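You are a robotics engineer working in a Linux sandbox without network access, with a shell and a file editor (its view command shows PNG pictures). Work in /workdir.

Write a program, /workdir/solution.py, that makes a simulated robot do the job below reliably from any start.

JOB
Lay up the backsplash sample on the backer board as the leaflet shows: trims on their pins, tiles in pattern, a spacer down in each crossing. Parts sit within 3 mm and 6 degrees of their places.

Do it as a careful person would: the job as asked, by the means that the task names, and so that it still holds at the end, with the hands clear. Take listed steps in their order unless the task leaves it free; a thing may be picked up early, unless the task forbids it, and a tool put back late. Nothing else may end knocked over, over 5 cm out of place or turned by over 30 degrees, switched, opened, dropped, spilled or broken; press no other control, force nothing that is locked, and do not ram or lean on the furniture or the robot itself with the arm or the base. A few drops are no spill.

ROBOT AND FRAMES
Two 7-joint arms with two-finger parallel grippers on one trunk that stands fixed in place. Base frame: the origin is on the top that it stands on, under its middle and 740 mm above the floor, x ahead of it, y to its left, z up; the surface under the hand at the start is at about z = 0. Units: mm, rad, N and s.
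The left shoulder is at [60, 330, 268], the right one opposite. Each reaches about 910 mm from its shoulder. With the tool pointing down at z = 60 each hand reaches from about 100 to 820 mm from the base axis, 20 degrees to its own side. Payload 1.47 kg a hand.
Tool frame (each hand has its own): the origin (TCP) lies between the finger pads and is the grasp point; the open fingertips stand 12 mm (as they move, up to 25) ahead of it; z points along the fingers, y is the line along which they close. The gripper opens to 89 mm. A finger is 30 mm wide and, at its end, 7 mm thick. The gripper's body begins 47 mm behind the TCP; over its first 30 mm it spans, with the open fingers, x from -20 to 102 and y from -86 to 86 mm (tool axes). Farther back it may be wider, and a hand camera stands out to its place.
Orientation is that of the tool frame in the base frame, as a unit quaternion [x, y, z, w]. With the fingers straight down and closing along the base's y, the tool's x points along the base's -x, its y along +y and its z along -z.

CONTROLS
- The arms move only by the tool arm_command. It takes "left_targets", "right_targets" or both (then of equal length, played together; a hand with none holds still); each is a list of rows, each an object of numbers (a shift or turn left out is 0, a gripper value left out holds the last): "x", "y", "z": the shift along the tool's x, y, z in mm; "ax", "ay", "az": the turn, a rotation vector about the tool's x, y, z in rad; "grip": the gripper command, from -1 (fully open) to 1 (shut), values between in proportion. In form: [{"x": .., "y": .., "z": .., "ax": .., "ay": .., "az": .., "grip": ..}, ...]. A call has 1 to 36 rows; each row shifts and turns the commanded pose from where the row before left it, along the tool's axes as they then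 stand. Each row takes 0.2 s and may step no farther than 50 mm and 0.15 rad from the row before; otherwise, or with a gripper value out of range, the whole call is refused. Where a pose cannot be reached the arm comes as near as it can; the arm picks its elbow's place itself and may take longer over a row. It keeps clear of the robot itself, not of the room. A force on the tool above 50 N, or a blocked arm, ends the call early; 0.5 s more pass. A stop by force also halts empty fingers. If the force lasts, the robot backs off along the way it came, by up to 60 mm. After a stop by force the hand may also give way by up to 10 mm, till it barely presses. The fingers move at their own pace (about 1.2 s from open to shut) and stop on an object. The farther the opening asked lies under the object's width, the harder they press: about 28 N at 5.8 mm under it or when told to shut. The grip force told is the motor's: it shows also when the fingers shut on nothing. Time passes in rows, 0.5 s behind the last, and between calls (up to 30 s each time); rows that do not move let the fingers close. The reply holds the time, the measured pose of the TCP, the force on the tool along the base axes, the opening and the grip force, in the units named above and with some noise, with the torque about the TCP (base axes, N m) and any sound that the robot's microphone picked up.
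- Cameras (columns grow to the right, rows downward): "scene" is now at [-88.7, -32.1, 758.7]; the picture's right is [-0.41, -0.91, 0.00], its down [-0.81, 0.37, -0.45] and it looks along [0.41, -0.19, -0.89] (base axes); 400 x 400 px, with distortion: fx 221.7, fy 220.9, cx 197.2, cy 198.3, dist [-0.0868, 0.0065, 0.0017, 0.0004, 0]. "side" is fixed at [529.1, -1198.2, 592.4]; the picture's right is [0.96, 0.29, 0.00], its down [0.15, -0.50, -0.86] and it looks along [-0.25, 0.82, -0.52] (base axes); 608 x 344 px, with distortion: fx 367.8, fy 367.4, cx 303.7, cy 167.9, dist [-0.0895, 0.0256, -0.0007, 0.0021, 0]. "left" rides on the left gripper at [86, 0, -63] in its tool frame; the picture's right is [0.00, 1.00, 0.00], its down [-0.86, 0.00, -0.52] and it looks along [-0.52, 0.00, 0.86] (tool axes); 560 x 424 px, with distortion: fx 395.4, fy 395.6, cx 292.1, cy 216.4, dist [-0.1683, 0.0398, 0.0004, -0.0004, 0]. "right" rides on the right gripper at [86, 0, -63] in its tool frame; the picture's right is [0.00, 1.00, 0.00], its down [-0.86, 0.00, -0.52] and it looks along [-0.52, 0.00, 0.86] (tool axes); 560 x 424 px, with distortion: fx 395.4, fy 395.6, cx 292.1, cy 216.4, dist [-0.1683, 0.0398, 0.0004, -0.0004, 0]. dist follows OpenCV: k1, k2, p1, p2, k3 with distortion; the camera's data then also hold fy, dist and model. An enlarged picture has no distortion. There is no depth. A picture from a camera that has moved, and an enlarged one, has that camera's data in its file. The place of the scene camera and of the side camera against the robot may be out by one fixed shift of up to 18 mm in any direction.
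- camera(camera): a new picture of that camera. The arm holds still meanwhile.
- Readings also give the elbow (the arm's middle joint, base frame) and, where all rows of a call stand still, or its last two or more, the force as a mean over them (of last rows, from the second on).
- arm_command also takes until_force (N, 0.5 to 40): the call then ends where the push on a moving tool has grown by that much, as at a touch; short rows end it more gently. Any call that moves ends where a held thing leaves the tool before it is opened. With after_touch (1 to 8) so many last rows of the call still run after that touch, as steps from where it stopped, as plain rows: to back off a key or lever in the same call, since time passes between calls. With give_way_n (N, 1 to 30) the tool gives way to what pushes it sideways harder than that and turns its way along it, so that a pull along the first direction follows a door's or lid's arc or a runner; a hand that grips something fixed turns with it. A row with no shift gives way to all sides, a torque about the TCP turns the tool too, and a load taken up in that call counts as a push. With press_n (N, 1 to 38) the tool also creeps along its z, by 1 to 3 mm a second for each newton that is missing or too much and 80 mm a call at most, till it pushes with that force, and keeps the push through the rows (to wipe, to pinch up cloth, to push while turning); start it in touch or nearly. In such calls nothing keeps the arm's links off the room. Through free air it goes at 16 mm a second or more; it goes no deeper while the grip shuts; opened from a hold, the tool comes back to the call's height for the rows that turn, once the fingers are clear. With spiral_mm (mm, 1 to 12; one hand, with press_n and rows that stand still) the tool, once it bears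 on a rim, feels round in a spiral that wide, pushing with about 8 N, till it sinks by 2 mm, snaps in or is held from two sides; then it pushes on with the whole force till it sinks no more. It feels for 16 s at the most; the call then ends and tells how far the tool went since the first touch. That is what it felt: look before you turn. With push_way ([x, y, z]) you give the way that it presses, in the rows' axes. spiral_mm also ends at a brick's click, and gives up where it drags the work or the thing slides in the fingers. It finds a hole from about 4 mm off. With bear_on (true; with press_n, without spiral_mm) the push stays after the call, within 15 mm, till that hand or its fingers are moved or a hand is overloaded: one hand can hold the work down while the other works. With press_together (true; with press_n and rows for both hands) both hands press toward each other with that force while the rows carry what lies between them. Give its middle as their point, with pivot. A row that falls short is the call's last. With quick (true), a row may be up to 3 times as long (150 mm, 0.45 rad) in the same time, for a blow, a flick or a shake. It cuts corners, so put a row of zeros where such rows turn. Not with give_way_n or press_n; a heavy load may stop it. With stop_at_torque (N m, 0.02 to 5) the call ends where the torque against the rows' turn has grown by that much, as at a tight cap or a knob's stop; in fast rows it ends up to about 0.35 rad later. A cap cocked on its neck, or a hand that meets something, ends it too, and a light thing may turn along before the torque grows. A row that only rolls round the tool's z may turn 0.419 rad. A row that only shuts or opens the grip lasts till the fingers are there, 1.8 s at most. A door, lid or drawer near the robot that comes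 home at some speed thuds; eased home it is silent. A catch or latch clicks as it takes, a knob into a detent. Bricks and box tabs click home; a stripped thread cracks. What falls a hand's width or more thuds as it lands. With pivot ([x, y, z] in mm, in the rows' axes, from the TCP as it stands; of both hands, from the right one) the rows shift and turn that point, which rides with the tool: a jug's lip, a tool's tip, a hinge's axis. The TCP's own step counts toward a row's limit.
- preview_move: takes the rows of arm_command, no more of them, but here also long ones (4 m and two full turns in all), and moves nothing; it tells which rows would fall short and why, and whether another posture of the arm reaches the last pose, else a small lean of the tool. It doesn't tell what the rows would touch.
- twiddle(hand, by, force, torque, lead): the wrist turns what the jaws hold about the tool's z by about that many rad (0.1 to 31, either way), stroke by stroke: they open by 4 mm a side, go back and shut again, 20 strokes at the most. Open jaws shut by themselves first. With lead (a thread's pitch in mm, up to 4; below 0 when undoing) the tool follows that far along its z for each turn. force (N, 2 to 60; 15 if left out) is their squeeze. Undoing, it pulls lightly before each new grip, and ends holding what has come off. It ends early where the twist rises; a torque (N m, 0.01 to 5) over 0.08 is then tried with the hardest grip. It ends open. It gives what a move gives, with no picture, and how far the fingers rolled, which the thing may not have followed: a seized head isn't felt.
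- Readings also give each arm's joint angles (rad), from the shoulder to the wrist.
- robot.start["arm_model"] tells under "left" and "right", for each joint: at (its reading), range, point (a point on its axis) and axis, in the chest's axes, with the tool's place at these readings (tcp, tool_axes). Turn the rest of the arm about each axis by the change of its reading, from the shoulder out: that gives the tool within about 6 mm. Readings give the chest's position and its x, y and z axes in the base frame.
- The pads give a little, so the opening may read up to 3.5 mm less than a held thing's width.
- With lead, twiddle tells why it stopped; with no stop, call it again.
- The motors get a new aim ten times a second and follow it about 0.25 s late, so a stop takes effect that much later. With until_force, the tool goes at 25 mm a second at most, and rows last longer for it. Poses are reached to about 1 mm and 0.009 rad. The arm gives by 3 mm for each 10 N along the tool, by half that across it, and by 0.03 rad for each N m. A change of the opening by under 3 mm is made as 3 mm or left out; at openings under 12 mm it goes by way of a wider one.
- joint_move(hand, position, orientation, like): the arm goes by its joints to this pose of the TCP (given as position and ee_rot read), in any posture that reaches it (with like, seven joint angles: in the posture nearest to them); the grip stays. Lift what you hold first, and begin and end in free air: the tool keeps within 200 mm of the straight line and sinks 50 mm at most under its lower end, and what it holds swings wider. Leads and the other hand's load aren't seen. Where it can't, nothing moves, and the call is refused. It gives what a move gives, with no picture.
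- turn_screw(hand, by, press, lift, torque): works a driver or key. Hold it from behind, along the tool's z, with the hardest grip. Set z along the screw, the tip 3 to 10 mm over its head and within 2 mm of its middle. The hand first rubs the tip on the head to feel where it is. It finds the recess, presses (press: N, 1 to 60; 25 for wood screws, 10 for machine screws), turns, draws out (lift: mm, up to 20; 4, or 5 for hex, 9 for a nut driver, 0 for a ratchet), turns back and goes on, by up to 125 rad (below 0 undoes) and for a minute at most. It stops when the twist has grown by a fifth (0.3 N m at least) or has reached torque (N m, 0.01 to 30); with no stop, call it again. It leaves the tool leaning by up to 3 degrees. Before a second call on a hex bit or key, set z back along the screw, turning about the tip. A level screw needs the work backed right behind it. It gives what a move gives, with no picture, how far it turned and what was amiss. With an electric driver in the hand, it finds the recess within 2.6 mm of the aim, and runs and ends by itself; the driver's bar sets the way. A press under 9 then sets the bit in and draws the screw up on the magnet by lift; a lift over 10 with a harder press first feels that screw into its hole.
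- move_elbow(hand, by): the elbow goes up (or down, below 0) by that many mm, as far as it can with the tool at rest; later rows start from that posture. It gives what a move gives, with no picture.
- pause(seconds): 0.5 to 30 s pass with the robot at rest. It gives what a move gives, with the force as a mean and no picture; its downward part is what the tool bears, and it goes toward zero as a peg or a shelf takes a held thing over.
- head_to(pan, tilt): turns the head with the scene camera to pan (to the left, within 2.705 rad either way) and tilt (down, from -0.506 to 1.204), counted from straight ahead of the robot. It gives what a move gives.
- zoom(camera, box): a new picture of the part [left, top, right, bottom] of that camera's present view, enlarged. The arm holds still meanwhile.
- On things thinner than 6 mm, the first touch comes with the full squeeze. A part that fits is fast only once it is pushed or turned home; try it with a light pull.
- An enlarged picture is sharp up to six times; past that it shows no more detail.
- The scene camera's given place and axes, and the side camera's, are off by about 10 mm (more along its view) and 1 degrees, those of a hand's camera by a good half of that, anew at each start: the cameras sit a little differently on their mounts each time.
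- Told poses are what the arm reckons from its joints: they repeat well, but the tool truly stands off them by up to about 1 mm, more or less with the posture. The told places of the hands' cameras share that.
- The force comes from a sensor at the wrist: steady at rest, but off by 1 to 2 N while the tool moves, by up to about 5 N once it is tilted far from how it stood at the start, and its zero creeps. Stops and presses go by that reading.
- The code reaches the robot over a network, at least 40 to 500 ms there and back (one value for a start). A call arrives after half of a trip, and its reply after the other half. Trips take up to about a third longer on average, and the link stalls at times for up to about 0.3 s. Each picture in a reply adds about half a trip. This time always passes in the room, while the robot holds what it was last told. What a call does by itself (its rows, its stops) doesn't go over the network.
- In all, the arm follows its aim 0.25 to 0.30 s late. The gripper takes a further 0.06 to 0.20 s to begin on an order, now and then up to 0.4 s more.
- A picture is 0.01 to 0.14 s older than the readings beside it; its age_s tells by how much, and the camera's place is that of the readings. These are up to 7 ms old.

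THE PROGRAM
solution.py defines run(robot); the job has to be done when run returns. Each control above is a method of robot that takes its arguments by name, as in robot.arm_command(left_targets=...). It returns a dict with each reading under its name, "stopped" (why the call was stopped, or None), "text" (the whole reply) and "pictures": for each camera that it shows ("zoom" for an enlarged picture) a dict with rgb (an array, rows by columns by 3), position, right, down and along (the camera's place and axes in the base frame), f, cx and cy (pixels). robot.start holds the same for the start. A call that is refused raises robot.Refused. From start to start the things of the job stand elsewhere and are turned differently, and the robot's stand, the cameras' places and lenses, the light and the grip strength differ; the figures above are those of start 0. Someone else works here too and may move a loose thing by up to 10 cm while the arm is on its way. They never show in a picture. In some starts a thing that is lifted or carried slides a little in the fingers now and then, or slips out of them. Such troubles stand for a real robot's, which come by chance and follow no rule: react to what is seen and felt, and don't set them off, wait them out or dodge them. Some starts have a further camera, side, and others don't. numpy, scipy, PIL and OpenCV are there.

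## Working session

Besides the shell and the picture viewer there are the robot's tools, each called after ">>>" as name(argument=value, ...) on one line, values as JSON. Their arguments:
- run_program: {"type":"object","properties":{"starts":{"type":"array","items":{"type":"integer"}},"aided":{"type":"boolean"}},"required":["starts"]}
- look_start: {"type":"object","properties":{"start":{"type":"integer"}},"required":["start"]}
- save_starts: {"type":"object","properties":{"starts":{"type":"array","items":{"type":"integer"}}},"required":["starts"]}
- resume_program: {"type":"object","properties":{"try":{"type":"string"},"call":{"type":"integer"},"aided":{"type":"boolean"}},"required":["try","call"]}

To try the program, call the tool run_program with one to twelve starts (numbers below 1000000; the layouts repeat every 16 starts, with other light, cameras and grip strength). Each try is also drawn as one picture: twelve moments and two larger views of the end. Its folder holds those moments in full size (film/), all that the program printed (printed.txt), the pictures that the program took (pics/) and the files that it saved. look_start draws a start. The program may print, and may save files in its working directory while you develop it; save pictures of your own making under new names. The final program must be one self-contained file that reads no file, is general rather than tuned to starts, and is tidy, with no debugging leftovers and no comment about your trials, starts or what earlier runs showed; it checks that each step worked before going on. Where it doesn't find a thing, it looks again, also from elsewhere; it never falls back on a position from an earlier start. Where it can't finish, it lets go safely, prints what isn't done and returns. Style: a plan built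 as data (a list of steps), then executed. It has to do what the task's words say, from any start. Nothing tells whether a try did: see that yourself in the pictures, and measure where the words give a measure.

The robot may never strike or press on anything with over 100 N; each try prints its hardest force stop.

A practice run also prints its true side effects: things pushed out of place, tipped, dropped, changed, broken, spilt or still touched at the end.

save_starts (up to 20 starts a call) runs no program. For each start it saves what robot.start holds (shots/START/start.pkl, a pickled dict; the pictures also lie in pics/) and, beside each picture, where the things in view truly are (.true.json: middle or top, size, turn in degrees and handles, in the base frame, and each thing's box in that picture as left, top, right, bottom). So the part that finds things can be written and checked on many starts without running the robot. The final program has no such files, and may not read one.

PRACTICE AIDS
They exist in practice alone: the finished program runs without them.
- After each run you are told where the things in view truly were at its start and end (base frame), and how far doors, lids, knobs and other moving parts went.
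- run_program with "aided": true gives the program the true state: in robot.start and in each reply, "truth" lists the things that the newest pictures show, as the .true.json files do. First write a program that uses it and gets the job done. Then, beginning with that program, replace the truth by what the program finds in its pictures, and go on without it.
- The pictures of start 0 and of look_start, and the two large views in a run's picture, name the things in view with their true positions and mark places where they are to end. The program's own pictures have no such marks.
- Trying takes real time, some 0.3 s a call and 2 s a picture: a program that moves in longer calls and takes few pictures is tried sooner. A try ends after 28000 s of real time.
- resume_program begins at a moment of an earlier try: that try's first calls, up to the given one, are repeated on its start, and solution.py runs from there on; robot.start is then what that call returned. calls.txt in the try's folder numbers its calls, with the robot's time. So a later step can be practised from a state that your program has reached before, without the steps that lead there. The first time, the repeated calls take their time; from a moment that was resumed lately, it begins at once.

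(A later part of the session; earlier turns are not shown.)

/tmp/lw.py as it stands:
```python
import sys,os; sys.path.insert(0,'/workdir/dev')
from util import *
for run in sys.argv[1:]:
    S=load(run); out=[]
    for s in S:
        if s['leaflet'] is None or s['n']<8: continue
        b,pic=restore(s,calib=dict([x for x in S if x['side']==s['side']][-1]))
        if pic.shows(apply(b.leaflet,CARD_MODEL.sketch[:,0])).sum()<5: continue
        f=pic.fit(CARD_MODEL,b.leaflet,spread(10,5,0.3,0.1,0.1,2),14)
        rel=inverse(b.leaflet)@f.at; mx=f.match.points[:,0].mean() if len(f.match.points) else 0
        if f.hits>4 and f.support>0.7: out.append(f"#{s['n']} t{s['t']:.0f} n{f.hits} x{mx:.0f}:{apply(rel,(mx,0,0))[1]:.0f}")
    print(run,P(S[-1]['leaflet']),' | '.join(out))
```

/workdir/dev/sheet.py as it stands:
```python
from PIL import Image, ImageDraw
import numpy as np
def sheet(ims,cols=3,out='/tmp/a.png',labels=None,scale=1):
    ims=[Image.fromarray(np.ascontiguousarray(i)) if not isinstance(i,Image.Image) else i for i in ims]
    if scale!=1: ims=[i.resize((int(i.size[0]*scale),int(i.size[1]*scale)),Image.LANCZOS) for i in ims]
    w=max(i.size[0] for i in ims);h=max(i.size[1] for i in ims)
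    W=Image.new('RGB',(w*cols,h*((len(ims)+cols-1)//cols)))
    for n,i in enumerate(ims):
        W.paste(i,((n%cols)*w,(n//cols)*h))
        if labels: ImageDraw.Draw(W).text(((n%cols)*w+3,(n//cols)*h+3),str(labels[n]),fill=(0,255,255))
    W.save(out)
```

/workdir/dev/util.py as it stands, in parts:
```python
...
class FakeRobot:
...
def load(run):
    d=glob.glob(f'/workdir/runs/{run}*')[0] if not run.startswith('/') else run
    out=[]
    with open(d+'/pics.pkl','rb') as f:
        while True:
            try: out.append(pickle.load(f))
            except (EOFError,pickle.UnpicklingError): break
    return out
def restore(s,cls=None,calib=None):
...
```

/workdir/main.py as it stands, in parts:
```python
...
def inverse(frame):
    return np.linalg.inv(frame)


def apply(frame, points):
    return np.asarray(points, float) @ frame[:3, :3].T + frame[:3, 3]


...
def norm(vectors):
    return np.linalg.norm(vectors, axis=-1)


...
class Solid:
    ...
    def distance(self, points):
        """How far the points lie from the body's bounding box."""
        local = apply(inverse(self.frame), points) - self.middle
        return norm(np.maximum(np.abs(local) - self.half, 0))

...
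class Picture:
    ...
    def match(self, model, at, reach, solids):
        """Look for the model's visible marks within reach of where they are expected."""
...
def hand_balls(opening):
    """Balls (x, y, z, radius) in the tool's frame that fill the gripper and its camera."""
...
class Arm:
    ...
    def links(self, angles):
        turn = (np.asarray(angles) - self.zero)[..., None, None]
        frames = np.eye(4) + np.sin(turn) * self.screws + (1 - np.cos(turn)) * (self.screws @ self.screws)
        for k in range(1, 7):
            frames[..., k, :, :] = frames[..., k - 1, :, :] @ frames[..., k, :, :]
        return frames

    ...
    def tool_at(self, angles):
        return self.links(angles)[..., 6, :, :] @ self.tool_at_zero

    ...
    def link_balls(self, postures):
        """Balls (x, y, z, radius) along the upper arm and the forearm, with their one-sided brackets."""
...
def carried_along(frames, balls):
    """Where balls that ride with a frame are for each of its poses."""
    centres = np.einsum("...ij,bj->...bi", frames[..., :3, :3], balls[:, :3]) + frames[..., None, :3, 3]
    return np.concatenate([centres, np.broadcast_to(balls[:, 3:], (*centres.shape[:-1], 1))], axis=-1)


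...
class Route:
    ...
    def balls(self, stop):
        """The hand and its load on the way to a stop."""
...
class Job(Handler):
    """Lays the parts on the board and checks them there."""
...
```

```bash
cd /workdir && export OMP_NUM_THREADS=1; V=1 W=210 dev/L 040_start615 835 885 | grep -a '\] \. \|enter' | head -50; python3 /tmp/lw.py 040_start602 040_start615 | fold -w 200 | head -40; cat dev/util.py | head -60
```

```text
[ 835.8 c527] . arm_c r 1 (360.7,-491.4,77.5 y91.9) w 0.0 F [-0.8, 0.2, 0.2] 
[ 836.9 c528] . arm_c r 1 (360.8,-507.1,77.3 y91.9) w 0.0 F [-0.8, 0.2, 0.1] 
[ 836.9 c528] enter 3 routes -> right cost 0.0 (361.0,-506.9,78.0 y92.1)
[ 838.8 c530] . arm_c r 1 (360.9,-506.9,99.6 y91.9) w 0.0 F [-0.9, 0.0, -0.3] 
[ 840.9 c531] . arm_c r 1 (360.7,-506.8,99.4 y91.9) w 61.9 F [-0.8, 0.0, -0.2] 
[ 845.4 c532] . joint r 0 (464.7,52.0,100.0 y92.6) w 61.6 F [-1.1, 0.0, 0.2] dq 0.03 
[ 845.4 c533] enter 32 routes -> right cost 1.5 (464.5,51.9,100.0 y92.7) (464.5,51.9,24.1 y92.7) (464.5,51.9,69.1 y92.7) (367.4,-382.4,69.1 y92.1) (367.4,-382.4,51.1 y92.1) (367.4,-382.4,36.1 y92.1)
[ 847.5 c535] . arm_c r 1 (464.1,51.1,100.3 y92.5) w 61.9 F [-0.5, 0.0, -0.3] 
[ 847.5 c536] enter 32 routes -> right cost 1.5 (464.6,50.9,100.0 y92.7) (464.6,50.9,24.1 y92.7) (464.6,50.9,69.1 y92.7) (367.4,-382.4,69.1 y92.1) (367.4,-382.4,51.1 y92.1) (367.4,-382.4,36.1 y92.1)
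[ 849.2 c537] . arm_c r 2 (464.1,51.0,52.2 y92.5) w 61.9 F [-1.0, 0.3, 0.4] 
[ 852.6 c539] . arm_c r 10 (464.5,51.2,24.6 y92.5) w 61.6 F [-0.9, 0.3, 0.1] {'until_force': 5} 
[ 854.8 c540] . arm_c r 1 (464.4,51.1,24.6 y92.5) w 50.0 F [-1.1, 0.0, 0.1] 
[ 862.9 c541] . arm_c r 36 (434.1,-316.4,69.3 y92.1) w 50.0 F [-0.6, 0.4, -0.8] 
[ 865.0 c542] . arm_c r 6 (367.5,-382.4,68.9 y92.1) w 50.0 F [-0.4, 0.0, -0.8] 
[ 866.6 c543] . arm_c r 1 (367.0,-383.0,50.8 y92.1) w 50.0 F [-0.4, 0.5, -1.1] {'until_force': 10} 
[ 868.3 c545] . arm_c r 1 (367.6,-384.6,48.7 y92.1) w 50.0 F [-0.3, 0.3, -0.7] 
[ 869.5 c546] . arm_c r 1 (367.1,-383.1,49.3 y92.3) w 50.0 F [-0.3, 0.2, -1.2] 
[ 871.7 c547] . arm_c r 6 (367.8,-383.0,37.0 y92.1) w 50.0 F [-0.6, 0.5, -0.3] {'until_force': 4} STOP stopped in row 6 (right hand): the force on the tool changed by as much as was asked; the commanded pose no
[ 872.8 c548] . arm_c r 1 (367.7,-383.0,37.3 y92.3) w 50.0 F [-1.0, 0.4, -0.9] 
[ 873.9 c549] . arm_c r 1 (366.9,-383.9,37.1 y92.1) w 50.0 F [-0.5, 0.4, -1.1] 
[ 875.7 c550] . arm_c r 1 (366.9,-383.9,37.0 y91.6) w 54.3 F [-0.4, 0.1, -0.2] 
[ 876.8 c551] . arm_c r 1 (367.7,-383.5,61.4 y91.6) w 54.3 F [-0.3, 0.2, 0.0] 
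[ 878.7 c553] . arm_c r 2 (411.5,-381.8,59.9 y92.3) w 14.4 F [-0.6, 0.1, -0.2] 
[ 878.7 c554] enter 10 routes -> right cost 0.0 (411.7,-381.9,60.5 y91.9) (411.7,-381.9,40.5 y91.9) (399.0,-382.3,40.5 y91.9)
[ 881.3 c555] . arm_c r 7 (411.9,-382.1,40.1 y92.1) w 14.4 F [-0.5, 0.4, 0.4] {'until_force': 5} 
[ 883.3 c556] . arm_c r 5 (399.2,-382.8,40.7 y92.1) w 14.4 F [-0.1, 0.0, -0.1] {'until_force': 6} 
040_start602 (512.1,113.9,0.1 y-89.7) #9 t52 n64 x9:-5 | #10 t56 n67 x23:-1 | #12 t60 n15 x-60:0 | #16 t78 n30 x173:-3 | #17 t88 n31 x-129:-2 | #52 t384 n6 x-211:-2 | #60 t429 n10 x-208:-1 | #61 t432 
n6 x-206:0 | #82 t560 n7 x120:-2 | #84 t578 n5 x-192:4 | #85 t584 n9 x-184:-1 | #87 t591 n7 x-168:4 | #88 t594 n7 x-195:-1 | #89 t602 n11 x211:-3 | #90 t605 n7 x210:-3 | #100 t677 n5 x108:-3 | #103 t6
87 n8 x172:-3 | #108 t722 n13 x-72:-1 | #109 t723 n12 x-76:-1 | #110 t725 n12 x-76:-1 | #111 t727 n16 x-162:-0 | #114 t767 n11 x136:-3 | #115 t768 n11 x140:-3 | #116 t778 n14 x132:-3 | #117 t783 n20 x
124:-2 | #118 t785 n19 x136:-3 | #119 t788 n12 x177:-3 | #120 t796 n12 x177:-3 | #126 t840 n14 x36:1 | #127 t841 n13 x36:1 | #128 t844 n19 x100:-1 | #129 t853 n30 x-3:4 | #130 t865 n49 x2:3 | #131 t86
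7 n28 x102:-0 | #138 t901 n14 x52:-2 | #161 t1043 n33 x0:4 | #162 t1054 n51 x0:3 | #163 t1057 n32 x109:-1 | #166 t1083 n33 x0:4 | #167 t1094 n51 x-1:3 | #168 t1097 n33 x105:-1 | #171 t1123 n30 x-5:5 |
 #172 t1134 n50 x3:4 | #173 t1137 n32 x108:1 | #176 t1164 n33 x0:6 | #177 t1175 n52 x-3:4 | #178 t1178 n31 x104:1 | #179 t1192 n35 x119:-10 | #180 t1203 n57 x-23:-5 | #182 t1217 n13 x168:-1 | #183 t12
30 n7 x-40:6 | #184 t1232 n11 x-48:7 | #185 t1235 n11 x-48:7 | #186 t1239 n11 x-48:7 | #187 t1246 n15 x-48:7 | #188 t1260 n34 x-20:5 | #190 t1265 n23 x-100:7
040_start615 (509.9,-387.2,0.1 y-89.7) #8 t54 n24 x1:3 | #9 t65 n43 x-79:0 | #10 t73 n25 x-40:-2 | #14 t90 n23 x-32:2 | #15 t104 n39 x-48:-0 | #16 t113 n21 x32:0 | #51 t390 n18 x-198:0 | #52 t394 n14 
x-194:1 | #105 t751 n6 x-196:1 | #106 t757 n9 x-180:-0 | #107 t759 n8 x-172:-0 | #108 t760 n9 x-176:0 | #109 t762 n9 x-176:0 | #115 t813 n8 x172:-1 | #116 t815 n8 x172:-2 | #117 t818 n6 x196:-2 | #118
 t828 n5 x200:-2 | #119 t837 n5 x200:-2 | #124 t883 n9 x64:3 | #125 t885 n8 x68:3 | #126 t888 n9 x135:1 | #134 t944 n18 x-86:7 | #135 t948 n13 x-74:6 | #141 t995 n19 x-115:6 | #142 t999 n16 x-128:6 | 
#147 t1033 n15 x88:1 | #148 t1037 n12 x76:1 | #151 t1063 n16 x210:-3 | #152 t1067 n14 x209:-3 | #158 t1120 n9 x64:3 | #159 t1127 n9 x72:2 | #160 t1129 n35 x-13:6 | #161 t1132 n27 x22:5
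import sys,pickle,time,json,glob; sys.path[:0]=['/workdir','/workdir/dev']
from main import *
import main
from sheet import sheet
np.set_printoptions(precision=2,suppress=True,linewidth=220)
def P(T):
    if T is None: return 'None'
    return f"({T[0,3]:.1f},{T[1,3]:.1f},{T[2,3]:.1f} y{np.degrees(heading(T)):.1f})"
class FakeRobot:
    def __init__(s,n): s.start=pickle.load(open(f'/workdir/shots/{n}/start.pkl','rb'))
def draw(pic,items,scale=1.0,base=None):
    im=cv2.resize(pic.rgb,None,fx=scale,fy=scale,interpolation=cv2.INTER_CUBIC) if base is None else base
    for it,col in items:
        if isinstance(it,Solid):
            sk=outline(it,(0,0,0),2); f=np.einsum('nfk,nk->nf',sk[:,2:4],pic.eye-sk[:,0])>0
            px=pic.pixels(sk[f[:,0]!=f[:,1],0])
        elif isinstance(it,Fit):
            for p in it.match.pixels: cv2.circle(im,tuple(np.rint(((p+.5)*scale-.5)*4).astype(int)),3,(255,255,0),-1,cv2.LINE_AA,2)
            px=pic.pixels(apply(it.at,it.match.points))
        else: px=pic.pixels(it)
        for p in px: cv2.circle(im,tuple(np.rint(((p+.5)*scale-.5)*4).astype(int)),3,col,-1,cv2.LINE_AA,2)
    return im
def load(run):
    d=glob.glob(f'/workdir/runs/{run}*')[0] if not run.startswith('/') else run
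    out=[]
    with open(d+'/pics.pkl','rb') as f:
        while True:
            try: out.append(pickle.load(f))
            except (EOFError,pickle.UnpicklingError): break
    return out
def restore(s,cls=None,calib=None):
    b=(cls or getattr(main,'Job',Bench))(FakeRobot(0))
    arm=b.arms[s['side']=='right']
    c=calib or s
    arm.tool,arm.opening,arm.mount,arm.grey,arm.board=s['tool'],s['opening'],c['mount'],c['grey'],c['armboard']
    arm.aim=arm.tool; arm.angles=s['angles']
    b.board,b.leaflet=c['board'],c['leaflet']
    if b.leaflet is not None: b.tall+=[CARD.at(b.leaflet),CARD_FOOT.at(b.leaflet)]
    if b.board is not None:
        b.cells=apply(b.board,lattice(np.arange(-600,601,40),np.arange(-440,441,40),(0,))); b.is_table=np.zeros(len(b.cells),bool)
    K={k.name:k for k in (*KINDS,*FALLEN.values())}; S={t.name:t for t in PLAN}
    S.update({f'row {t.name[-1]}, {t.name[:-9]}':t for t in PLAN})
    b.loose=[Part(K[n],at,d) for n,at,d in s['loose']]; b.laid={S[n]:at for n,at in s['laid'].items()}
    if s.get('worktop') is not None: b.add_to_worktop(s['worktop'])
    elif b.leaflet is not None:
        b.add_to_worktop(b.board_points(b.board))
        for p in b.loose: b.add_to_worktop(apply(p.at,p.kind.footprint(0)))
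    b.active=arm; b.is_surveyed=bool(b.laid) or s["n"]>19
    pic=Picture(dict(s['shot'],rgb=cv2.imdecode(s['png'],1)),arm); pic.n=s['n']
    return b,pic
```

```bash
cd /workdir && export OMP_NUM_THREADS=1; grep -a "c52[4-6]\]\|c53[4-7]\]" runs/040_start602/log.txt | cut -c1-260; grep -a "c53[0-2]\]\|c54[0-3]\]" runs/040_start615/log.txt | cut -c1-260; cat dev/clearance.py; ls runs/040_start602; sed -n '526,527p;535,537p' runs/040_start602/calls.txt | cut -c1-400
```

```text
[ 797.1 c524]    . arm_c l 1 (383.8,-9.8,100.1 y85.4) w 0.0 F [0.3, -0.2, 0.1] q [-1.65, -0.97, 1.96, 1.61, -2.2, -1.23, -1.54]   
[ 798.8 c525]    . arm_c l 1 (383.8,-9.8,99.8 y85.5) w 61.6 F [0.3, -0.2, 0.0] q [-1.66, -0.97, 1.96, 1.61, -2.19, -1.23, -1.54]   
[ 803.1 c526]    . joint l 0 (482.8,553.2,99.4 y87.5) w 61.6 F [0.3, 0.0, 0.2] q [-0.48, 0.21, -0.01, 2.18, 0.0, 0.75, 1.04] dq 0.01  
[ 811.2 c534]    . arm_c l 1 (482.6,553.3,24.0 y87.5) w 50.0 F [-0.3, -0.6, 2.0] q [-0.47, 0.38, -0.02, 2.21, 0.0, 0.55, 1.04]   
[ 811.2 c534] pick_up green tile (482.9,553.2,0.0 y87.4) hold (0.0,0.0,24.0 y-0.0) w 50.0 [cpu 0.07]
[ 819.1 c535]    . arm_c l 36 (358.7,155.8,69.3 y85.8) w 50.0 F [0.2, -0.1, -0.8] q [-0.04, -0.12, 0.58, 2.68, 0.12, 0.56, 1.93]   
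[ 820.8 c536]    . arm_c l 5 (404.6,113.2,68.2 y85.4) w 50.0 F [0.3, -0.2, -0.6] q [-0.04, 0.1, 0.6, 2.47, -0.1, 0.59, 2.12]   
[ 823.0 c537]    . arm_c l 1 (405.0,113.5,51.5 y85.2) w 50.0 F [0.3, -0.2, -0.6] q [-0.03, 0.15, 0.57, 2.48, -0.16, 0.55, 2.17] {'until_force': 10}  
[ 838.8 c530]    . arm_c r 1 (360.9,-506.9,99.6 y91.9) w 0.0 F [-0.9, 0.0, -0.3] q [1.59, -0.68, -1.78, 2.17, 2.32, -0.99, 1.83]   
[ 840.9 c531]    . arm_c r 1 (360.7,-506.8,99.4 y91.9) w 61.9 F [-0.8, 0.0, -0.2] q [1.59, -0.68, -1.78, 2.17, 2.32, -0.99, 1.83]   
[ 845.4 c532]    . joint r 0 (464.7,52.0,100.0 y92.6) w 61.6 F [-1.1, 0.0, 0.2] q [0.73, 0.44, 0.03, 1.85, -0.01, 0.86, -0.85] dq 0.03  
[ 854.8 c540]    . arm_c r 1 (464.4,51.1,24.6 y92.5) w 50.0 F [-1.1, 0.0, 0.1] q [0.73, 0.57, 0.03, 1.88, -0.02, 0.69, -0.84]   
[ 854.8 c540] pick_up green tile (464.6,50.6,0.0 y92.7) hold (0.0,0.0,24.6 y-0.0) w 50.0 [cpu 0.08]
[ 862.9 c541]    . arm_c r 36 (434.1,-316.4,69.3 y92.1) w 50.0 F [-0.6, 0.4, -0.8] q [0.24, -0.02, -0.21, 2.58, -0.0, 0.58, -1.57]   
[ 865.0 c542]    . arm_c r 6 (367.5,-382.4,68.9 y92.1) w 50.0 F [-0.4, 0.0, -0.8] q [0.16, -0.23, -0.36, 2.8, -0.15, 0.56, -1.67]   
[ 866.6 c543]    . arm_c r 1 (367.0,-383.0,50.8 y92.1) w 50.0 F [-0.4, 0.5, -1.1] q [0.18, -0.16, -0.37, 2.81, -0.12, 0.49, -1.69] {'until_force': 10}  
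"""Nominal room between the arm and the leaflet for each logged move (joint moves along their straight way)."""
import sys,os,re; sys.path.insert(0,'/workdir/dev')
from util import *
def moves(run):
    S=load(run); b,_=restore(S[-1]); last={}; d=glob.glob(f'/workdir/runs/{run}*')[0]
    for l in open(d+'/log.txt',errors='replace'):
        m=re.match(r'\[\s*(\S+) c(\d+)\]    \. (\w+) (\w) (\d+) (\(.*?\)) w (\S+) F (\[.*?\]) q (\[.*?\])(.*)',l)
        if not m: continue
        arm=b.arms[m[4]=='r']; q=np.array(json.loads(m[9])); q0=last.get(m[4],q); last[m[4]]=q
        Q=np.linspace(q0,q,40) if m[3]=='joint' or int(m[5])<12 else q[None]
        balls=hand_balls(float(m[7])); hand=carried_along(arm.tool_at(Q),balls); links=arm.link_balls(Q)
        dh=np.min([s.distance(hand[...,:3])-hand[...,3] for s in b.tall[2:4]],axis=0); dl=np.min([s.distance(links[...,:3])-links[...,3] for s in b.tall[2:4]],axis=0)
        i,k=np.unravel_index(dh.argmin(),dh.shape); j,n=np.unravel_index(dl.argmin(),dl.shape)
        yield float(m[1]),int(m[2]),m[3],m[4],m[5],m[6],m[8],dh.min(),balls[k],i/max(len(Q)-1,1),apply(inverse(b.leaflet),hand[i,k,:3]),dl.min(),n,m[10][:12]
if __name__=='__main__':
    for run in sys.argv[2:]:
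        print('==',run)
        for r in moves(run):
            if min(r[7],r[11]-10)<float(sys.argv[1]): print(f"{r[0]:.0f} c{r[1]} {r[2]} {r[3]} {r[4]} {r[5]} F{r[6]} hand {r[7]:.0f} {r[8].round()} at {r[9]:.1f} {r[10].round()} links {r[11]:.0f}#{r[12]} {r[13]}")
calls.txt
film
film.png
log.txt
pics
pics.pkl
printed.txt
solution.py
526 803.1 s joint_move
527 803.3 s preview_move
535 819.1 s arm_command
536 820.8 s arm_command
537 823.0 s arm_command
```

```bash
cd /workdir && export OMP_NUM_THREADS=1; cat > /tmp/jm.py <<'E'
import sys; sys.path.insert(0,'/workdir/dev')
from util import *
for run,side,q0,q1 in (('040_start602',0,[-1.66,-0.97,1.96,1.61,-2.19,-1.23,-1.54],[-0.48,0.21,-0.01,2.18,0.0,0.75,1.04]),('040_start615',1,[1.59,-0.68,-1.78,2.17,2.32,-0.99,1.83],[0.73,0.44,0.03,1.85,-0.01,0.86,-0.85])):
    S=load(run); b,_=restore(S[-1]); arm=b.arms[side]
    Q=np.linspace(q0,q1,21); balls=hand_balls(61.6); T=arm.tool_at(Q); hand=carried_along(T,balls); links=arm.link_balls(Q)
    dh=np.min([s.distance(hand[...,:3])-hand[...,3] for s in b.tall[2:4]],axis=0); dl=np.min([s.distance(links[...,:3])-links[...,3] for s in b.tall[2:4]],axis=0)
    print(run)
    for i in range(21):
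        k=dh[i].argmin(); print(i,T[i,:3,3].round(),'z',T[i,:3,2],'hand',round(dh[i].min()),balls[k].round(),apply(inverse(b.leaflet),hand[i,k,:3]).round(),'links',round(dl[i].min()),dl[i].argmin())
E
python3 /tmp/jm.py; python3 dev/clearance.py 30 040_start602 040_start615 | grep -v ' arm_c' | head -40
```

```text
040_start602
0 [384.  -9.  98.] z [-0.   -0.01 -1.  ] hand 117 [  0.  44. -27.  19.] [126. -85. 125.] links 166 12
1 [417. -39. 137.] z [ 0.16 -0.16 -0.97] hand 110 [ 9. 35. 17.  4.] [142. -60. 124.] links 195 12
2 [449. -64. 186.] z [ 0.31 -0.29 -0.9 ] hand 108 [-9. 35. 17.  4.] [178. -25. 181.] links 226 12
3 [480. -79. 244.] z [ 0.45 -0.4  -0.8 ] hand 111 [-9. 35. 17.  4.] [187.   6. 242.] links 257 12
4 [510. -83. 308.] z [ 0.58 -0.47 -0.66] hand 119 [-9. 35. 17.  4.] [184.  35. 306.] links 287 12
5 [538. -73. 374.] z [ 0.7  -0.5  -0.51] hand 132 [ 9. 35. 17.  4.] [164.  51. 353.] links 313 12
6 [564. -48. 438.] z [ 0.79 -0.49 -0.36] hand 166 [ 9. 35. 17.  4.] [142.  74. 412.] links 335 12
7 [588.  -9. 495.] z [ 0.87 -0.43 -0.23] hand 207 [ 9. 35. 17.  4.] [107.  95. 464.] links 352 12
8 [610.  44. 542.] z [ 0.93 -0.33 -0.13] hand 242 [  0.  44. -27.  19.] [ 35.  78. 511.] links 362 12
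9 [630. 107. 574.] z [ 0.97 -0.21 -0.07] hand 263 [  0.  44. -27.  19.] [-14.  93. 536.] links 367 12
10 [647. 177. 590.] z [ 1.   -0.08 -0.06] hand 272 [  0.  49. -62.  24.] [-71.  71. 545.] links 365 12
11 [661. 251. 587.] z [ 0.99  0.06 -0.09] hand 269 [  0.  49. -62.  24.] [-121.   84.  546.] links 358 12
12 [669. 323. 567.] z [ 0.97  0.19 -0.17] hand 255 [  0.  44. -27.  19.] [-181.  130.  534.] links 347 12
13 [672. 391. 529.] z [ 0.92  0.29 -0.28] hand 230 [  0.  44. -27.  19.] [-236.  138.  507.] links 333 12
14 [668. 450. 477.] z [ 0.84  0.35 -0.42] hand 203 [  0.  44. -27.  19.] [-287.  141.  469.] links 319 12
15 [655. 498. 415.] z [ 0.73  0.38 -0.56] hand 182 [  0.  44. -27.  19.] [-333.  139.  420.] links 305 12
16 [635. 534. 347.] z [ 0.61  0.37 -0.7 ] hand 172 [  0.  49. -62.  24.] [-354.  111.  389.] links 292 12
17 [606. 557. 278.] z [ 0.46  0.32 -0.83] hand 172 [  0.  49. -62.  24.] [-387.  100.  333.] links 281 12
18 [569. 567. 211.] z [ 0.3   0.24 -0.92] hand 187 [  0.  49. -62.  24.] [-412.   82.  275.] links 274 12
19 [528. 566. 151.] z [ 0.15  0.13 -0.98] hand 202 [  0.  49. -62.  24.] [-430.   55.  217.] links 270 12
20 [483. 556. 100.] z [ 0.  0. -1.] hand 202 [-40.   0. -96.  24.] [-402.  -29.  195.] links 268 12
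040_start615
0 [ 361. -507.   99.] z [ 0.  0. -1.] hand 135 [  0.  44. -27.  19.] [ 118. -105.  126.] links 187 12
1 [ 411. -530.  128.] z [ 0.19 -0.11 -0.98] hand 108 [-9. 35. 17.  4.] [144. -61. 118.] links 203 12
2 [ 461. -545.  167.] z [ 0.36 -0.2  -0.91] hand 87 [-9. 35. 17.  4.] [151. -11. 163.] links 218 12
3 [ 507. -548.  214.] z [ 0.52 -0.25 -0.81] hand 73 [-9. 35. 17.  4.] [146.  34. 212.] links 234 12
4 [ 550. -539.  265.] z [ 0.66 -0.27 -0.7 ] hand 65 [-9. 35. 17.  4.] [130.  72. 263.] links 250 12
5 [ 588. -517.  317.] z [ 0.77 -0.25 -0.58] hand 63 [ 9. 35. 17.  4.] [100.  94. 297.] links 265 12
6 [ 620. -482.  364.] z [ 0.86 -0.19 -0.48] hand 79 [ 9. 35. 17.  4.] [ 67. 121. 338.] links 275 20
7 [ 645. -435.  404.] z [ 0.91 -0.1  -0.39] hand 109 [ 9. 35. 17.  4.] [ 25. 143. 373.] links 279 20
8 [ 663. -379.  434.] z [ 0.94  0.01 -0.34] hand 134 [ 7. 38.  5.  7.] [-27. 147. 401.] links 281 20
9 [ 675. -317.  452.] z [ 0.94  0.13 -0.32] hand 145 [  0.  44. -27.  19.] [-83. 125. 422.] links 281 20
10 [ 680. -252.  456.] z [ 0.91  0.24 -0.33] hand 146 [  0.  44. -27.  19.] [-131.  131.  424.] links 279 20
11 [ 678. -187.  447.] z [ 0.86  0.34 -0.38] hand 139 [  0.  44. -27.  19.] [-179.  132.  416.] links 275 20
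12 [ 669. -127.  425.] z [ 0.79  0.42 -0.45] hand 124 [  0.  44. -27.  19.] [-226.  131.  401.] links 268 20
13 [655. -72. 393.] z [ 0.7   0.47 -0.54] hand 114 [  0.  44. -27.  19.] [-270.  126.  378.] links 260 20
14 [635. -27. 353.] z [ 0.59  0.48 -0.64] hand 117 [  0.  44. -27.  19.] [-310.  117.  348.] links 250 20
15 [610.  10. 308.] z [ 0.48  0.47 -0.74] hand 126 [  0.  49. -62.  24.] [-325.   90.  338.] links 240 20
16 [582.  36. 261.] z [ 0.37  0.42 -0.83] hand 143 [  0.  49. -62.  24.] [-357.   80.  305.] links 231 20
17 [552.  52. 214.] z [ 0.25  0.34 -0.91] hand 166 [  0.  49. -62.  24.] [-385.   66.  268.] links 225 20
18 [521.  59. 170.] z [ 0.15  0.24 -0.96] hand 186 [  0.  49. -62.  24.] [-409.   48.  231.] links 222 20
19 [491.  58. 130.] z [ 0.06  0.12 -0.99] hand 204 [  0.  49. -62.  24.] [-428.   28.  193.] links 222 20
20 [463.  52.  96.] z [-0.01 -0.   -1.  ] hand 206 [-40.   0. -96.  24.] [-400.  -42.  192.] links 224 20
== 040_start602
990 c656 joint l 0 (595.2,389.6,99.8 y-20.1 tilt-0.1,-12.5) F[0.4, -0.1, 0.1] hand 20 [  0.  40. -62.  24.] at 1.0 [-243.   57.  161.] links 158#12  dq 0.02  
993 c659 joint l 0 (602.6,391.5,100.0 y69.9 tilt0.1,12.8) F[0.4, -0.1, 0.0] hand 8 [  0.  40. -62.  24.] at 0.3 [-243.   86.  163.] links 123#12  dq 0.04  
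1028 c684 joint l 0 (575.9,-133.9,117.9 y-145.7 tilt0.1,19.8) F[0.4, 0.1, 0.2] hand 18 [-7.  8.  9.  7.] at 1.0 [237.  66. 115.] links 160#20  dq 0.05  
1068 c704 joint l 0 (578.0,-132.3,117.7 y-146.3 tilt0.1,19.9) F[0.3, 0.0, 0.0] hand 20 [-7.  8.  9.  7.] at 1.0 [239.  68. 116.] links 160#20  dq 0.05  
1108 c724 joint l 0 (581.7,-131.9,118.0 y-153.5 tilt-0.0,20.0) F[0.5, 0.1, -0.2] hand 15 [  0.  13. -23.  19.] at 1.0 [239.  57. 141.] links 158#20  dq 0.05  
1149 c744 joint l 0 (582.1,-131.6,118.3 y-153.5 tilt-0.0,19.9) F[0.6, 0.1, 0.2] hand 11 [  0.  13. -23.  19.] at 1.0 [234.  59. 142.] links 157#20  dq 0.04  
1192 c765 joint r 0 (586.4,-128.7,118.0 y-93.1 tilt0.0,20.1) F[0.3, -0.7, 0.5] hand 15 [-9.  4. 21.  4.] at 1.0 [229.  71. 103.] links 168#12  dq 0.02  
== 040_start615
1103 c696 joint r 0 (542.1,-655.6,99.9 y-163.3) F[-0.9, 0.4, -0.4] hand 26 [-9. 17. 21.  4.] at 0.9 [229.  30. 102.] links 148#12  dq 0.01  
```

```bash
cd /workdir && export OMP_NUM_THREADS=1; cat > dev/bows.py <<'E'
"""How far logged joint moves bow away from the straight line, if the joints move evenly."""
import sys,os,re; sys.path.insert(0,'/workdir/dev')
from util import *
b=Job(FakeRobot(0))
def bow(P):
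    a,c=P[0],P[-1]; w=c-a; s=np.clip((P-a)@w/max(w@w,1e-9),0,1); return norm(P-a-s[:,None]*w).max()
R=[]
for d in [d for p in sys.argv[1:] for d in sorted(glob.glob(f'/workdir/runs/{p}_*')) if os.path.exists(d+'/log.txt')]:
    last={}; tl=0
    for l in open(d+'/log.txt',errors='replace'):
        m=re.match(r'\[\s*(\S+) c(\d+)\]    \. (\w+) (\w) (\d+) (\(.*?\)) w (\S+) F (\[.*?\]) q (\[.*?\])(.*)',l)
        t=re.match(r'\[\s*(\S+) c',l)
        if m:
            arm=b.arms[m[4]=='r']; q=np.array(json.loads(m[9])); q0=last.get(m[4],q); last[m[4]]=q
            if m[3]=='joint':
                P=arm.tool_at(np.linspace(q0,q,40))[:,:3,3]
                R.append((d[-12:],float(m[1]),bow(P),np.abs(q-q0).max(),float(m[1])-tl,m[10].strip()[:40],P[0].round(),P[-1].round()))
        if t: tl=float(t[1])
B=np.array([r[2] for r in R]); print(len(R),np.histogram(B,[0,50,100,150,180,200,220,250,300,400,1000]))
for r in R:
    if r[2]>190: print(f"{r[0]} t{r[1]:.0f} bow {r[2]:.0f} dqmax {r[3]:.2f} dur {r[4]:.1f} {r[5]} {r[6]} {r[7]}")
E
python3 dev/bows.py 040 041 | head -90; grep -ac "REFUSED" runs/04[01]_*/log.txt | tr '\n' ' '
```

```text
1885 (array([1285,  444,   77,   18,    8,    3,   23,    6,    9,   12]), array([   0,   50,  100,  150,  180,  200,  220,  250,  300,  400, 1000]))
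040_start602 t232 bow 234 dqmax 2.71 dur 4.2 dq 0.05 [ 223. -312.  100.] [ 223. -318.   99.]
040_start602 t694 bow 224 dqmax 3.07 dur 4.3 dq 0.02 [345. 100. 100.] [212. 391. 100.]
040_start602 t803 bow 542 dqmax 2.58 dur 4.3 dq 0.01 [384.  -9.  98.] [483. 556. 100.]
040_start602 t1147 bow 196 dqmax 4.24 dur 6.5 dq 0.11 [325.  85. 170.] [ 581. -131.  208.]
040_start602 t1184 bow 257 dqmax 2.29 dur 5.9 dq 0.09 [325.  87. 170.] [ 26. 730. 403.]
040_start608 t305 bow 356 dqmax 2.63 dur 8.9 dq 0.07 [ 228. -398.   99.] [  29. -729.  399.]
040_start608 t649 bow 236 dqmax 2.80 dur 4.8 dq 0.09 [ 331. -399.  102.] [  60. -471.  100.]
040_start608 t701 bow 242 dqmax 2.68 dur 4.1 dq 0.01 [ 330. -259.   99.] [117. -37.  99.]
040_start608 t1123 bow 248 dqmax 3.36 dur 5.0 dq 0.01 [ 350. -221.   98.] [ 172. -516.  100.]
040_start612 t682 bow 476 dqmax 2.48 dur 5.3 dq 0.01 [ 389. -415.  100.] [458. 186. 104.]
040_start614 t871 bow 242 dqmax 3.45 dur 4.7 dq 0.08 [ 365. -130.   99.] [ 224. -448.  100.]
040_start615 t323 bow 310 dqmax 4.82 dur 6.5 dq 0.03 [ 214. -512.   99.] [ 330. -116.   98.]
040_start615 t845 bow 449 dqmax 2.68 dur 4.5 dq 0.03 [ 361. -507.   99.] [463.  52.  96.]
040_start618 t207 bow 231 dqmax 2.71 dur 4.1 dq 0.04 [ 236. -315.  102.] [ 237. -317.   99.]
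040_start618 t680 bow 232 dqmax 1.39 dur 3.8 dq 0.03 [ 513. -621.  393.] [ 174. -212.  100.]
040_start618 t726 bow 690 dqmax 2.89 dur 7.0 dq 0.03 [346.  98.  98.] [  25. -731.  400.]
040_start618 t1255 bow 262 dqmax 2.35 dur 6.9 dq 0.09 [321.  82. 167.] [ 24. 728. 399.]
040_start624 t278 bow 355 dqmax 2.61 dur 5.6 dq 0.00 [ 231. -398.  101.] [  24. -728.  400.]
040_start624 t564 bow 236 dqmax 2.81 dur 4.2 dq 0.07 [ 330. -399.   99.] [  61. -476.  101.]
040_start624 t614 bow 244 dqmax 2.66 dur 4.1 dq 0.02 [ 333. -260.  101.] [117. -35. 100.]
040_start626 t225 bow 266 dqmax 2.87 dur 4.1 dq 0.02 [238. -84.  99.] [ 250. -478.  100.]
040_start626 t266 bow 252 dqmax 3.52 dur 4.8 dq 0.01 [ 235. -334.   99.] [415.  67. 100.]
040_start626 t524 bow 231 dqmax 2.69 dur 4.0 dq 0.09 [ 335. -333.  100.] [ 106. -473.  100.]
040_start626 t622 bow 502 dqmax 3.15 dur 4.9 dq 0.02 [ 25. 728. 399.] [325. 192. 371.]
040_start626 t658 bow 554 dqmax 3.14 dur 8.4 dq 0.07 [253.  99. 371.] [ 25. 728. 399.]
040_start640 t243 bow 357 dqmax 2.62 dur 6.0 dq 0.02 [ 229. -397.  101.] [  24. -728.  400.]
040_start640 t511 bow 236 dqmax 2.81 dur 4.0 dq 0.07 [ 329. -399.  101.] [  59. -474.   99.]
040_start640 t559 bow 246 dqmax 2.65 dur 4.0 dq 0.00 [ 331. -258.  100.] [111. -34. 100.]
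040_start640 t859 bow 248 dqmax 3.36 dur 4.7 dq 0.01 [ 350. -220.   99.] [ 170. -514.   99.]
041_start627 t235 bow 232 dqmax 2.80 dur 4.3 dq 0.01 [ 368. -301.  169.] [ 158. -474.   99.]
041_start627 t292 bow 255 dqmax 3.32 dur 4.8 dq 0.04 [ 242. -314.  100.] [389. 114. 100.]
041_start627 t747 bow 490 dqmax 3.12 dur 8.7 dq 0.06 [ 29. 728. 399.] [337. 213. 370.]
041_start628 t870 bow 484 dqmax 2.43 dur 4.2 dq 0.01 [ 390. -415.  100.] [458. 182. 100.]
041_start630 t1004 bow 241 dqmax 2.84 dur 4.1 dq 0.07 [ 365. -129.   98.] [ 226. -447.  100.]
041_start630 t1044 bow 380 dqmax 2.32 dur 4.9 dq 0.01 [ 379. -256.  169.] [150.  20. 168.]
041_start631 t257 bow 316 dqmax 4.79 dur 6.2 dq 0.04 [ 212. -511.  100.] [ 331. -111.  100.]
041_start631 t662 bow 445 dqmax 2.68 dur 4.9 dq 0.02 [ 361. -507.  101.] [463.  52.  98.]
041_start631 t797 bow 206 dqmax 3.34 dur 7.8 dq 0.00 [ 234. -332.   99.] [ 360. -333.  372.]
041_start633 t1047 bow 200 dqmax 2.77 dur 4.1 dq 0.01 [ 241. -165.   78.] [ 240. -414.   77.]
041_start634 t664 bow 697 dqmax 2.95 dur 7.3 dq 0.05 [342. 102. 101.] [  25. -728.  399.]
041_start634 t783 bow 360 dqmax 4.12 dur 18.1 dq 0.10 [428.   0.  76.] [ -4. 468. 100.]
041_start650 t206 bow 231 dqmax 2.72 dur 4.1 dq 0.05 [ 232. -315.   99.] [ 236. -317.  100.]
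041_start650 t665 bow 229 dqmax 1.37 dur 3.2 dq 0.03 [ 514. -621.  393.] [ 175. -212.  100.]
041_start650 t709 bow 692 dqmax 2.91 dur 6.3 dq 0.03 [347. 102.  98.] [  28. -728.  400.]
041_start656 t301 bow 356 dqmax 2.64 dur 4.8 dq 0.03 [ 227. -399.  100.] [  28. -730.  404.]
041_start656 t642 bow 237 dqmax 2.81 dur 4.1 dq 0.07 [ 327. -401.   98.] [  57. -469.   99.]
041_start656 t705 bow 243 dqmax 2.67 dur 4.0 dq 0.01 [ 332. -258.  101.] [113. -37.  99.]
041_start656 t1060 bow 245 dqmax 5.12 dur 6.7 dq 0.06 [ 349. -221.  100.] [ 172. -515.   99.]
041_start656 t1104 bow 303 dqmax 4.42 dur 7.1 dq 0.05 [ 324. -349.  172.] [ 232. -151.   77.]
041_start656 t1121 bow 201 dqmax 2.75 dur 4.6 dq 0.02 [ 234. -148.   78.] [ 229. -397.   78.]
041_start656 t1131 bow 294 dqmax 3.01 dur 4.7 dq 0.01 [ 231. -288.  372.] [ 286. -151.   77.]
041_start666 t194 bow 231 dqmax 2.71 dur 4.0 dq 0.04 [ 234. -315.  100.] [ 237. -319.   99.]
041_start666 t554 bow 231 dqmax 1.38 dur 2.4 dq 0.03 [ 515. -619.  392.] [ 173. -210.  100.]
041_start666 t599 bow 692 dqmax 2.90 dur 7.3 dq 0.06 [350.  97.  97.] [  25. -728.  399.]
runs/040_start602/log.txt:0 runs/040_start608/log.txt:0 runs/040_start612/log.txt:0 runs/040_start613/log.txt:0 runs/040_start614/log.txt:0 runs/040_start615/log.txt:0 runs/040_start618/log.txt:0 runs/040_start624/log.txt:0 runs/040_start626/log.txt:0 runs/040_start640/log.txt:0 runs/041_start627/log.txt:0 runs/041_start628/log.txt:1 runs/041_start629/log.txt:0 runs/041_start630/log.txt:0 runs/041_start631/log.txt:1 runs/041_start633/log.txt:0 runs/041_start634/log.txt:0 runs/041_start650/log.txt:0 runs/041_start656/log.txt:0 runs/041_start666/log.txt:0 
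```

```bash
cd /workdir && grep -ah "\. joint.*STOP" runs/*/log.txt | cut -c1-330 | sed 's/ q \[[^]]*\]//' | tail -12; echo; grep -ah "REFUSED" runs/0[34]*/log.txt | cut -c1-260 | tail; echo; grep -ah "\. arm_c.*STOP" runs/0[34]*/log.txt | grep -av "changed by as much" | sed 's/.*STOP//' | cut -c1-90 | sed 's/[0-9]\+/N/g' | sort | uniq -c | sort -rn | head
```

```text
[ 332.4 c201]    . joint r 0 (577.2,-148.4,139.2 y125.1 tilt1.1,-14.8) w 24.8 F [-4.6, -1.6, 4.1] dq 0.12 STOP stopped (right hand): the force on the tool passed its limit at 90 N (the readings are from after the stop); the commanded pose is now the measured one 

[1177.1 c763] REFUSED joint_move it found no way there; nothing moved
[ 789.3 c634] REFUSED joint_move it found no way there; nothing moved

     14  stopped in row N (right hand): the held thing left the tool; the commanded pose is now th
     12  stopped in row N (right hand): the held thing left the tool; the commanded pose is now t
      6  stopped in row N (left hand): the held thing left the tool; the commanded pose is now the
      6  stopped in row N (left hand): the held thing left the tool; the commanded pose is now th
      1  stopped in row N (right hand): the force on the tool passed its limit at N N (the readi
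      1  stopped in row N (right hand): the arm was blocked; the commanded pose is now the measure
```

View /workdir/start0/pics/000_side.png

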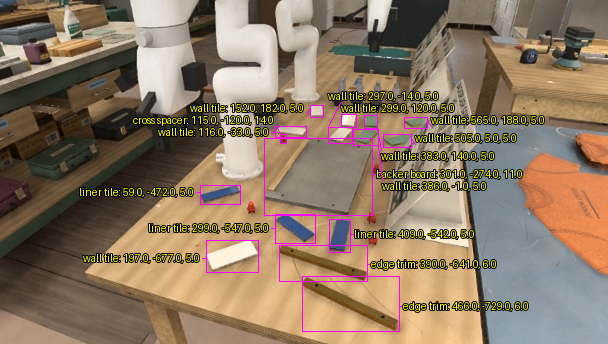

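```bash
cd /workdir && export OMP_NUM_THREADS=1; grep -a "passed its limit\|arm was blocked" runs/0[34]*/log.txt | cut -c1-200 | sed 's/ q \[[^]]*\]//'; V=1 W=230 dev/L 042_start650 315 345 | head -30; python3 dev/bows.py 042 | head -20; grep -a -B3 -A3 "REFUSED" runs/041_start628/log.txt runs/041_start631/log.txt | cut -c25-230
```

```text
runs/036_start315/log.txt:[ 742.8 c456]    . arm_c r 34 (348.3,-278.3,76.4 y5.2 tilt0.0,3.4) w 50.0 F [0.7, 2.6, -4.3]  STOP stopped in row 21 (right hand
runs/042_start629/log.txt:[ 253.9 c153]    . arm_c r 6 (192.6,-115.8,49.9 y145.5 tilt-0.0,-34.5) w 14.1 F [0.6, -0.3, -0.3]  STOP stopped in row 6 (right
runs/042_start650/log.txt:[ 332.4 c201]    . joint r 0 (577.2,-148.4,139.2 y125.1 tilt1.1,-14.8) w 24.8 F [-4.6, -1.6, 4.1] dq 0.12 STOP stopped (right han
[ 315.7 c194] . joint l 0 (544.5,400.1,370.1 y158.0) w 26.0 F [-0.8, 0.2, 0.0] dq 0.02 
[ 317.6 c195] . joint l 0 (426.1,620.7,344.4 y137.7 tilt5.9,4.9) w 26.0 F [-0.3, 0.4, -0.1] dq 0.00 
[ 320.2 c196] . joint l 0 (230.1,731.8,365.5 y115.8 tilt-1.3,7.6) w 26.0 F [-0.6, -0.1, 0.2] dq 0.12 
[ 322.8 c197] . joint l 0 (24.9,729.2,399.9 y94.9) w 26.0 F [-0.6, 0.2, 0.2] dq 0.05 
[ 325.5 c198] . arm_c r 1 (24.9,-728.7,399.9 y-95.2) w 25.5 F [-0.4, 0.2, -0.1] 
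[ 328.0 c199] . joint r 0 (398.1,-589.8,386.1 y14.5) w 25.5 F [-0.1, 0.2, 0.1] dq 0.01 
[ 330.7 c200] . joint r 0 (486.3,-178.6,369.7 y123.8) w 25.5 F [-0.1, 0.0, -0.1] dq 0.06 
[ 332.4 c201] . joint r 0 (577.2,-148.4,139.2 y125.1 tilt1.1,-14.8) w 24.8 F [-4.6, -1.6, 4.1] dq 0.12 STOP stopped (right hand): the force on the tool passed its limit at 90 N (the readings are from after the stop); the commanded
[ 332.4 c201] travel FAILED right (580.5,-143.8,100.0 y123.7 tilt0.0,-20.6) [-0.3 0.6 0.63 1.74 0. 1.02 -1.9 ]
[ 334.6 c202] . joint r 0 (483.2,-181.9,299.6 y125.3) w 25.5 F [0.4, 0.3, 0.0] dq 0.02 
[ 339.7 c203] . joint r 0 (574.3,-146.2,100.3 y-101.0 tilt0.1,20.7) w 26.0 F [-1.5, 0.3, 2.2] dq 0.01 
[ 339.7 c204] enter 80 routes -> right cost 14.4 (573.7,-145.1,100.0 y-101.3 tilt-0.0,20.6) (573.7,-145.1,39.5 y-101.3 tilt-0.0,20.6) (573.7,-145.1,84.5 y-101.3 tilt-0.0,20.6) [cpu 1.31]
[ 339.7 c205] picture #46 right
[ 339.7 c205] note wanted (577.5,-146.2,0.0 y56.6) #46 green:4 white:5 blue :3 trim:2 space:6
[ 342.3 c206] . arm_c r 3 (574.6,-150.5,100.0 y-123.3 tilt0.1,12.6) w 25.5 F [-0.3, 0.0, -0.3] 
[ 342.3 c207] enter 80 routes -> right cost 8.8 (574.5,-150.8,100.0 y-123.4 tilt-0.0,12.6) (574.5,-150.8,38.9 y-123.4 tilt-0.0,12.6) (574.5,-150.8,83.9 y-123.4 tilt-0.0,12.6)
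[ 344.1 c208] . arm_c r 1 (575.2,-151.4,67.3 y-123.3 tilt0.0,12.6) w 25.5 F [0.1, -0.1, -0.2] 
[ 344.1 c209] picture #47 right
[ 344.1 c209] note wanted (577.5,-146.6,0.0 y57.0) #47 green:4 white:5 blue :3 trim:2 space:6
295 (array([204,  79,   6,   3,   0,   0,   1,   0,   2,   0]), array([   0,   50,  100,  150,  180,  200,  220,  250,  300,  400, 1000]))
042_start636 t145 bow 245 dqmax 2.76 dur 4.1 dq 0.05 [ 377. -441.  209.] [ 525. -464.  101.]
042_start636 t160 bow 309 dqmax 3.15 dur 5.9 dq 0.20 [ 427. -440.  371.] [ 522. -471.  377.]
042_start636 t338 bow 316 dqmax 3.07 dur 4.4 dq 0.01 [ 403. -181.  372.] [ 363. -205.  370.]
t-[1177.1 c762] fit_board #177 hits 221/280 pin106 d [-0.78 -0.05 -0.03  0.17  0.23 -0.07] [cpu 0.04]
t-[1177.1 c762] gauge #177 white tile (-108.7,-70.6,12.0 y-0.0) 43/43 pin13 TRUE [242.0, -182.0, 17.0] y-90.0 t0 [cpu 0.05]
t-[1177.1 c762] CLOSE left white tile of row 1 kept [-0.54 -0.72] now [-0.49 -0.67] yaw -0.0 43/43 pin13 # 177
t:[1177.1 c763] REFUSED joint_move it found no way there; nothing moved
t-[1177.1 c763] travel FAILED right (242.3,-415.2,78.0 y90.1) [ 0.71 -0.23 -1.    2.67  2.8  -0.63  1.57] [cpu 0.02]
t-[1180.8 c764]    . joint r 0 (434.2,-267.5,129.4 y3.5 tilt-10.1,-36.6) w 88.5 F [-0.3, 0.7, 0.3] q [-0.44, -0.38, 0.52, 2.84, -1.37, 0.03, 1.48] dq 0.01  
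t-[1183.4 c765]    . joint r 0 (241.8,-415.5,78.5 y90.5) w 88.5 F [-0.3, 0.5, 0.1] q [-1.58, -0.23, 0.99, 2.67, -2.8, -0.63, 0.67] dq 0.02  

t-[ 786.1 c631] lay ===== left spacer over row 1: (-54.7,-42.6,12.0 y0.5) misfit 0.45 [cpu 4.62]
t-[ 788.3 c632]    . arm_c r 1 (235.8,-332.6,100.5 y91.1) w 17.6 F [0.1, 0.1, -0.1] q [0.39, -0.28, -0.33, 2.72, 3.0, -0.68, 1.74]   
t-[ 789.3 c633]    . arm_c r 1 (235.2,-332.5,100.0 y91.1) w 25.5 F [0.1, -0.3, 0.2] q [0.39, -0.28, -0.33, 2.73, 3.0, -0.68, 1.74]   
t:[ 789.3 c634] REFUSED joint_move it found no way there; nothing moved
t-[ 789.3 c634] travel FAILED right (444.0,-308.8,100.0 y139.3) [ 0.05 -0.07  0.    2.53  0.    0.68 -2.38] [cpu 0.02]
t-[ 797.1 c635]    . joint r 0 (359.9,-334.4,375.1 y91.0) w 25.5 F [-0.3, -0.1, -0.1] q [-0.01, -0.58, -0.0, 2.15, 0.0, 1.58, -1.6] dq 0.00  
t-[ 802.0 c636]    . joint r 0 (465.4,-252.6,99.5 y-110.2) w 25.5 F [0.2, -0.5, 0.4] q [0.06, 0.02, 0.13, 2.43, -0.0, 0.7, 2.11] dq 0.13  
```

```bash
cd /workdir && export OMP_NUM_THREADS=1; python3 /tmp/lw.py 042_start650 | fold -w 200; V=1 W=200 dev/L 042_start650 120 315 | grep -a "joint\|INJECT\|KNOCK\|SETBACK\|picture" | head -70
```

```text
042_start650 (511.6,112.4,0.0 y-89.9) #8 t42 n14 x-20:-2 | #9 t46 n14 x47:-0 | #11 t62 n69 x23:-3 | #12 t67 n56 x74:1 | #13 t69 n38 x-40:4 | #14 t71 n20 x-45:3 | #19 t96 n37 x-64:-1 | #23 t124 n26 x-7
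:-0 | #24 t127 n24 x4:-1 | #25 t144 n23 x195:-1 | #39 t250 n15 x133:5 | #40 t265 n35 x72:7
[ 124.2 c73] . joint l 0 (475.1,105.7,99.5 y-116.9 tilt-0.1,16.1) w 25.5 F [-0.7, 0.2, 0.2] dq 0.07 
[ 124.2 c75] picture #23 left
[ 127.2 c79] picture #24 left
[ 144.2 c87] picture #25 left
[ 147.2 c90] picture #26 left
[ 156.2 c93] . joint l 0 (502.8,379.4,369.8 y70.5) w 25.5 F [-0.7, 0.7, 0.1] dq 0.07 
[ 158.0 c94] . joint l 0 (602.7,390.4,100.1 y70.3 tilt-0.1,12.7) w 25.5 F [-0.6, -0.1, 0.2] dq 0.03 
[ 158.0 c96] picture #27 left
[ 160.6 c100] picture #28 left
[ 166.7 c103] INJECT knock
[ 174.5 c109] picture #29 left
[ 178.4 c112] picture #30 left
[ 188.2 c119] picture #31 left
[ 188.2 c119] SETBACK the fallen spacer is not where it was
[ 191.3 c122] picture #32 left
[ 204.7 c129] picture #33 left
[ 204.7 c129] SETBACK the fallen spacer is not where it was
[ 207.5 c131] picture #34 left
[ 214.5 c133] . joint l 0 (435.4,489.6,370.2 y120.0) w 0.0 F [-0.7, 0.1, 0.3] dq 0.00 
[ 219.5 c134] . joint l 0 (558.2,371.7,111.1 y-110.6) w 0.0 F [-0.5, 0.1, 0.1] dq 0.03 
[ 219.5 c136] picture #35 left
[ 222.7 c137] . joint l 0 (458.1,364.2,370.1 y-110.5) w 0.0 F [-0.3, 0.2, -0.2] dq 0.01 
[ 227.3 c138] . joint l 0 (557.9,370.4,111.1 y85.5) w 0.0 F [-0.5, 0.5, 0.3] dq 0.01 
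[ 227.3 c140] picture #36 left
[ 237.8 c147] picture #37 left
[ 237.8 c147] SETBACK the fallen spacer is not where it was
[ 243.1 c149] . joint l 0 (410.6,400.1,370.5 y69.5) w 26.0 F [-0.5, -0.1, 0.1] dq 0.01 
[ 247.0 c150] . joint l 0 (466.0,-21.3,100.0 y-135.5) w 26.0 F [-0.4, 0.2, -0.1] dq 0.02 
[ 247.0 c152] picture #38 left
[ 250.2 c156] picture #39 left
[ 257.1 c159] INJECT knock
[ 265.4 c165] picture #40 left
[ 273.7 c167] . joint l 0 (446.7,364.2,369.3 y-109.4) w 0.0 F [-0.7, 0.2, 0.2] dq 0.02 
[ 276.1 c168] . joint l 0 (546.5,374.3,111.2 y-109.4) w 0.0 F [-0.3, 0.0, 0.6] dq 0.02 
[ 276.1 c170] picture #41 left
[ 285.5 c177] picture #42 left
[ 285.5 c177] SETBACK the fallen spacer is not where it was
[ 290.4 c180] picture #43 left
[ 300.3 c187] picture #44 left
[ 300.3 c187] SETBACK the fallen spacer is not where it was
[ 303.1 c190] picture #45 left
```

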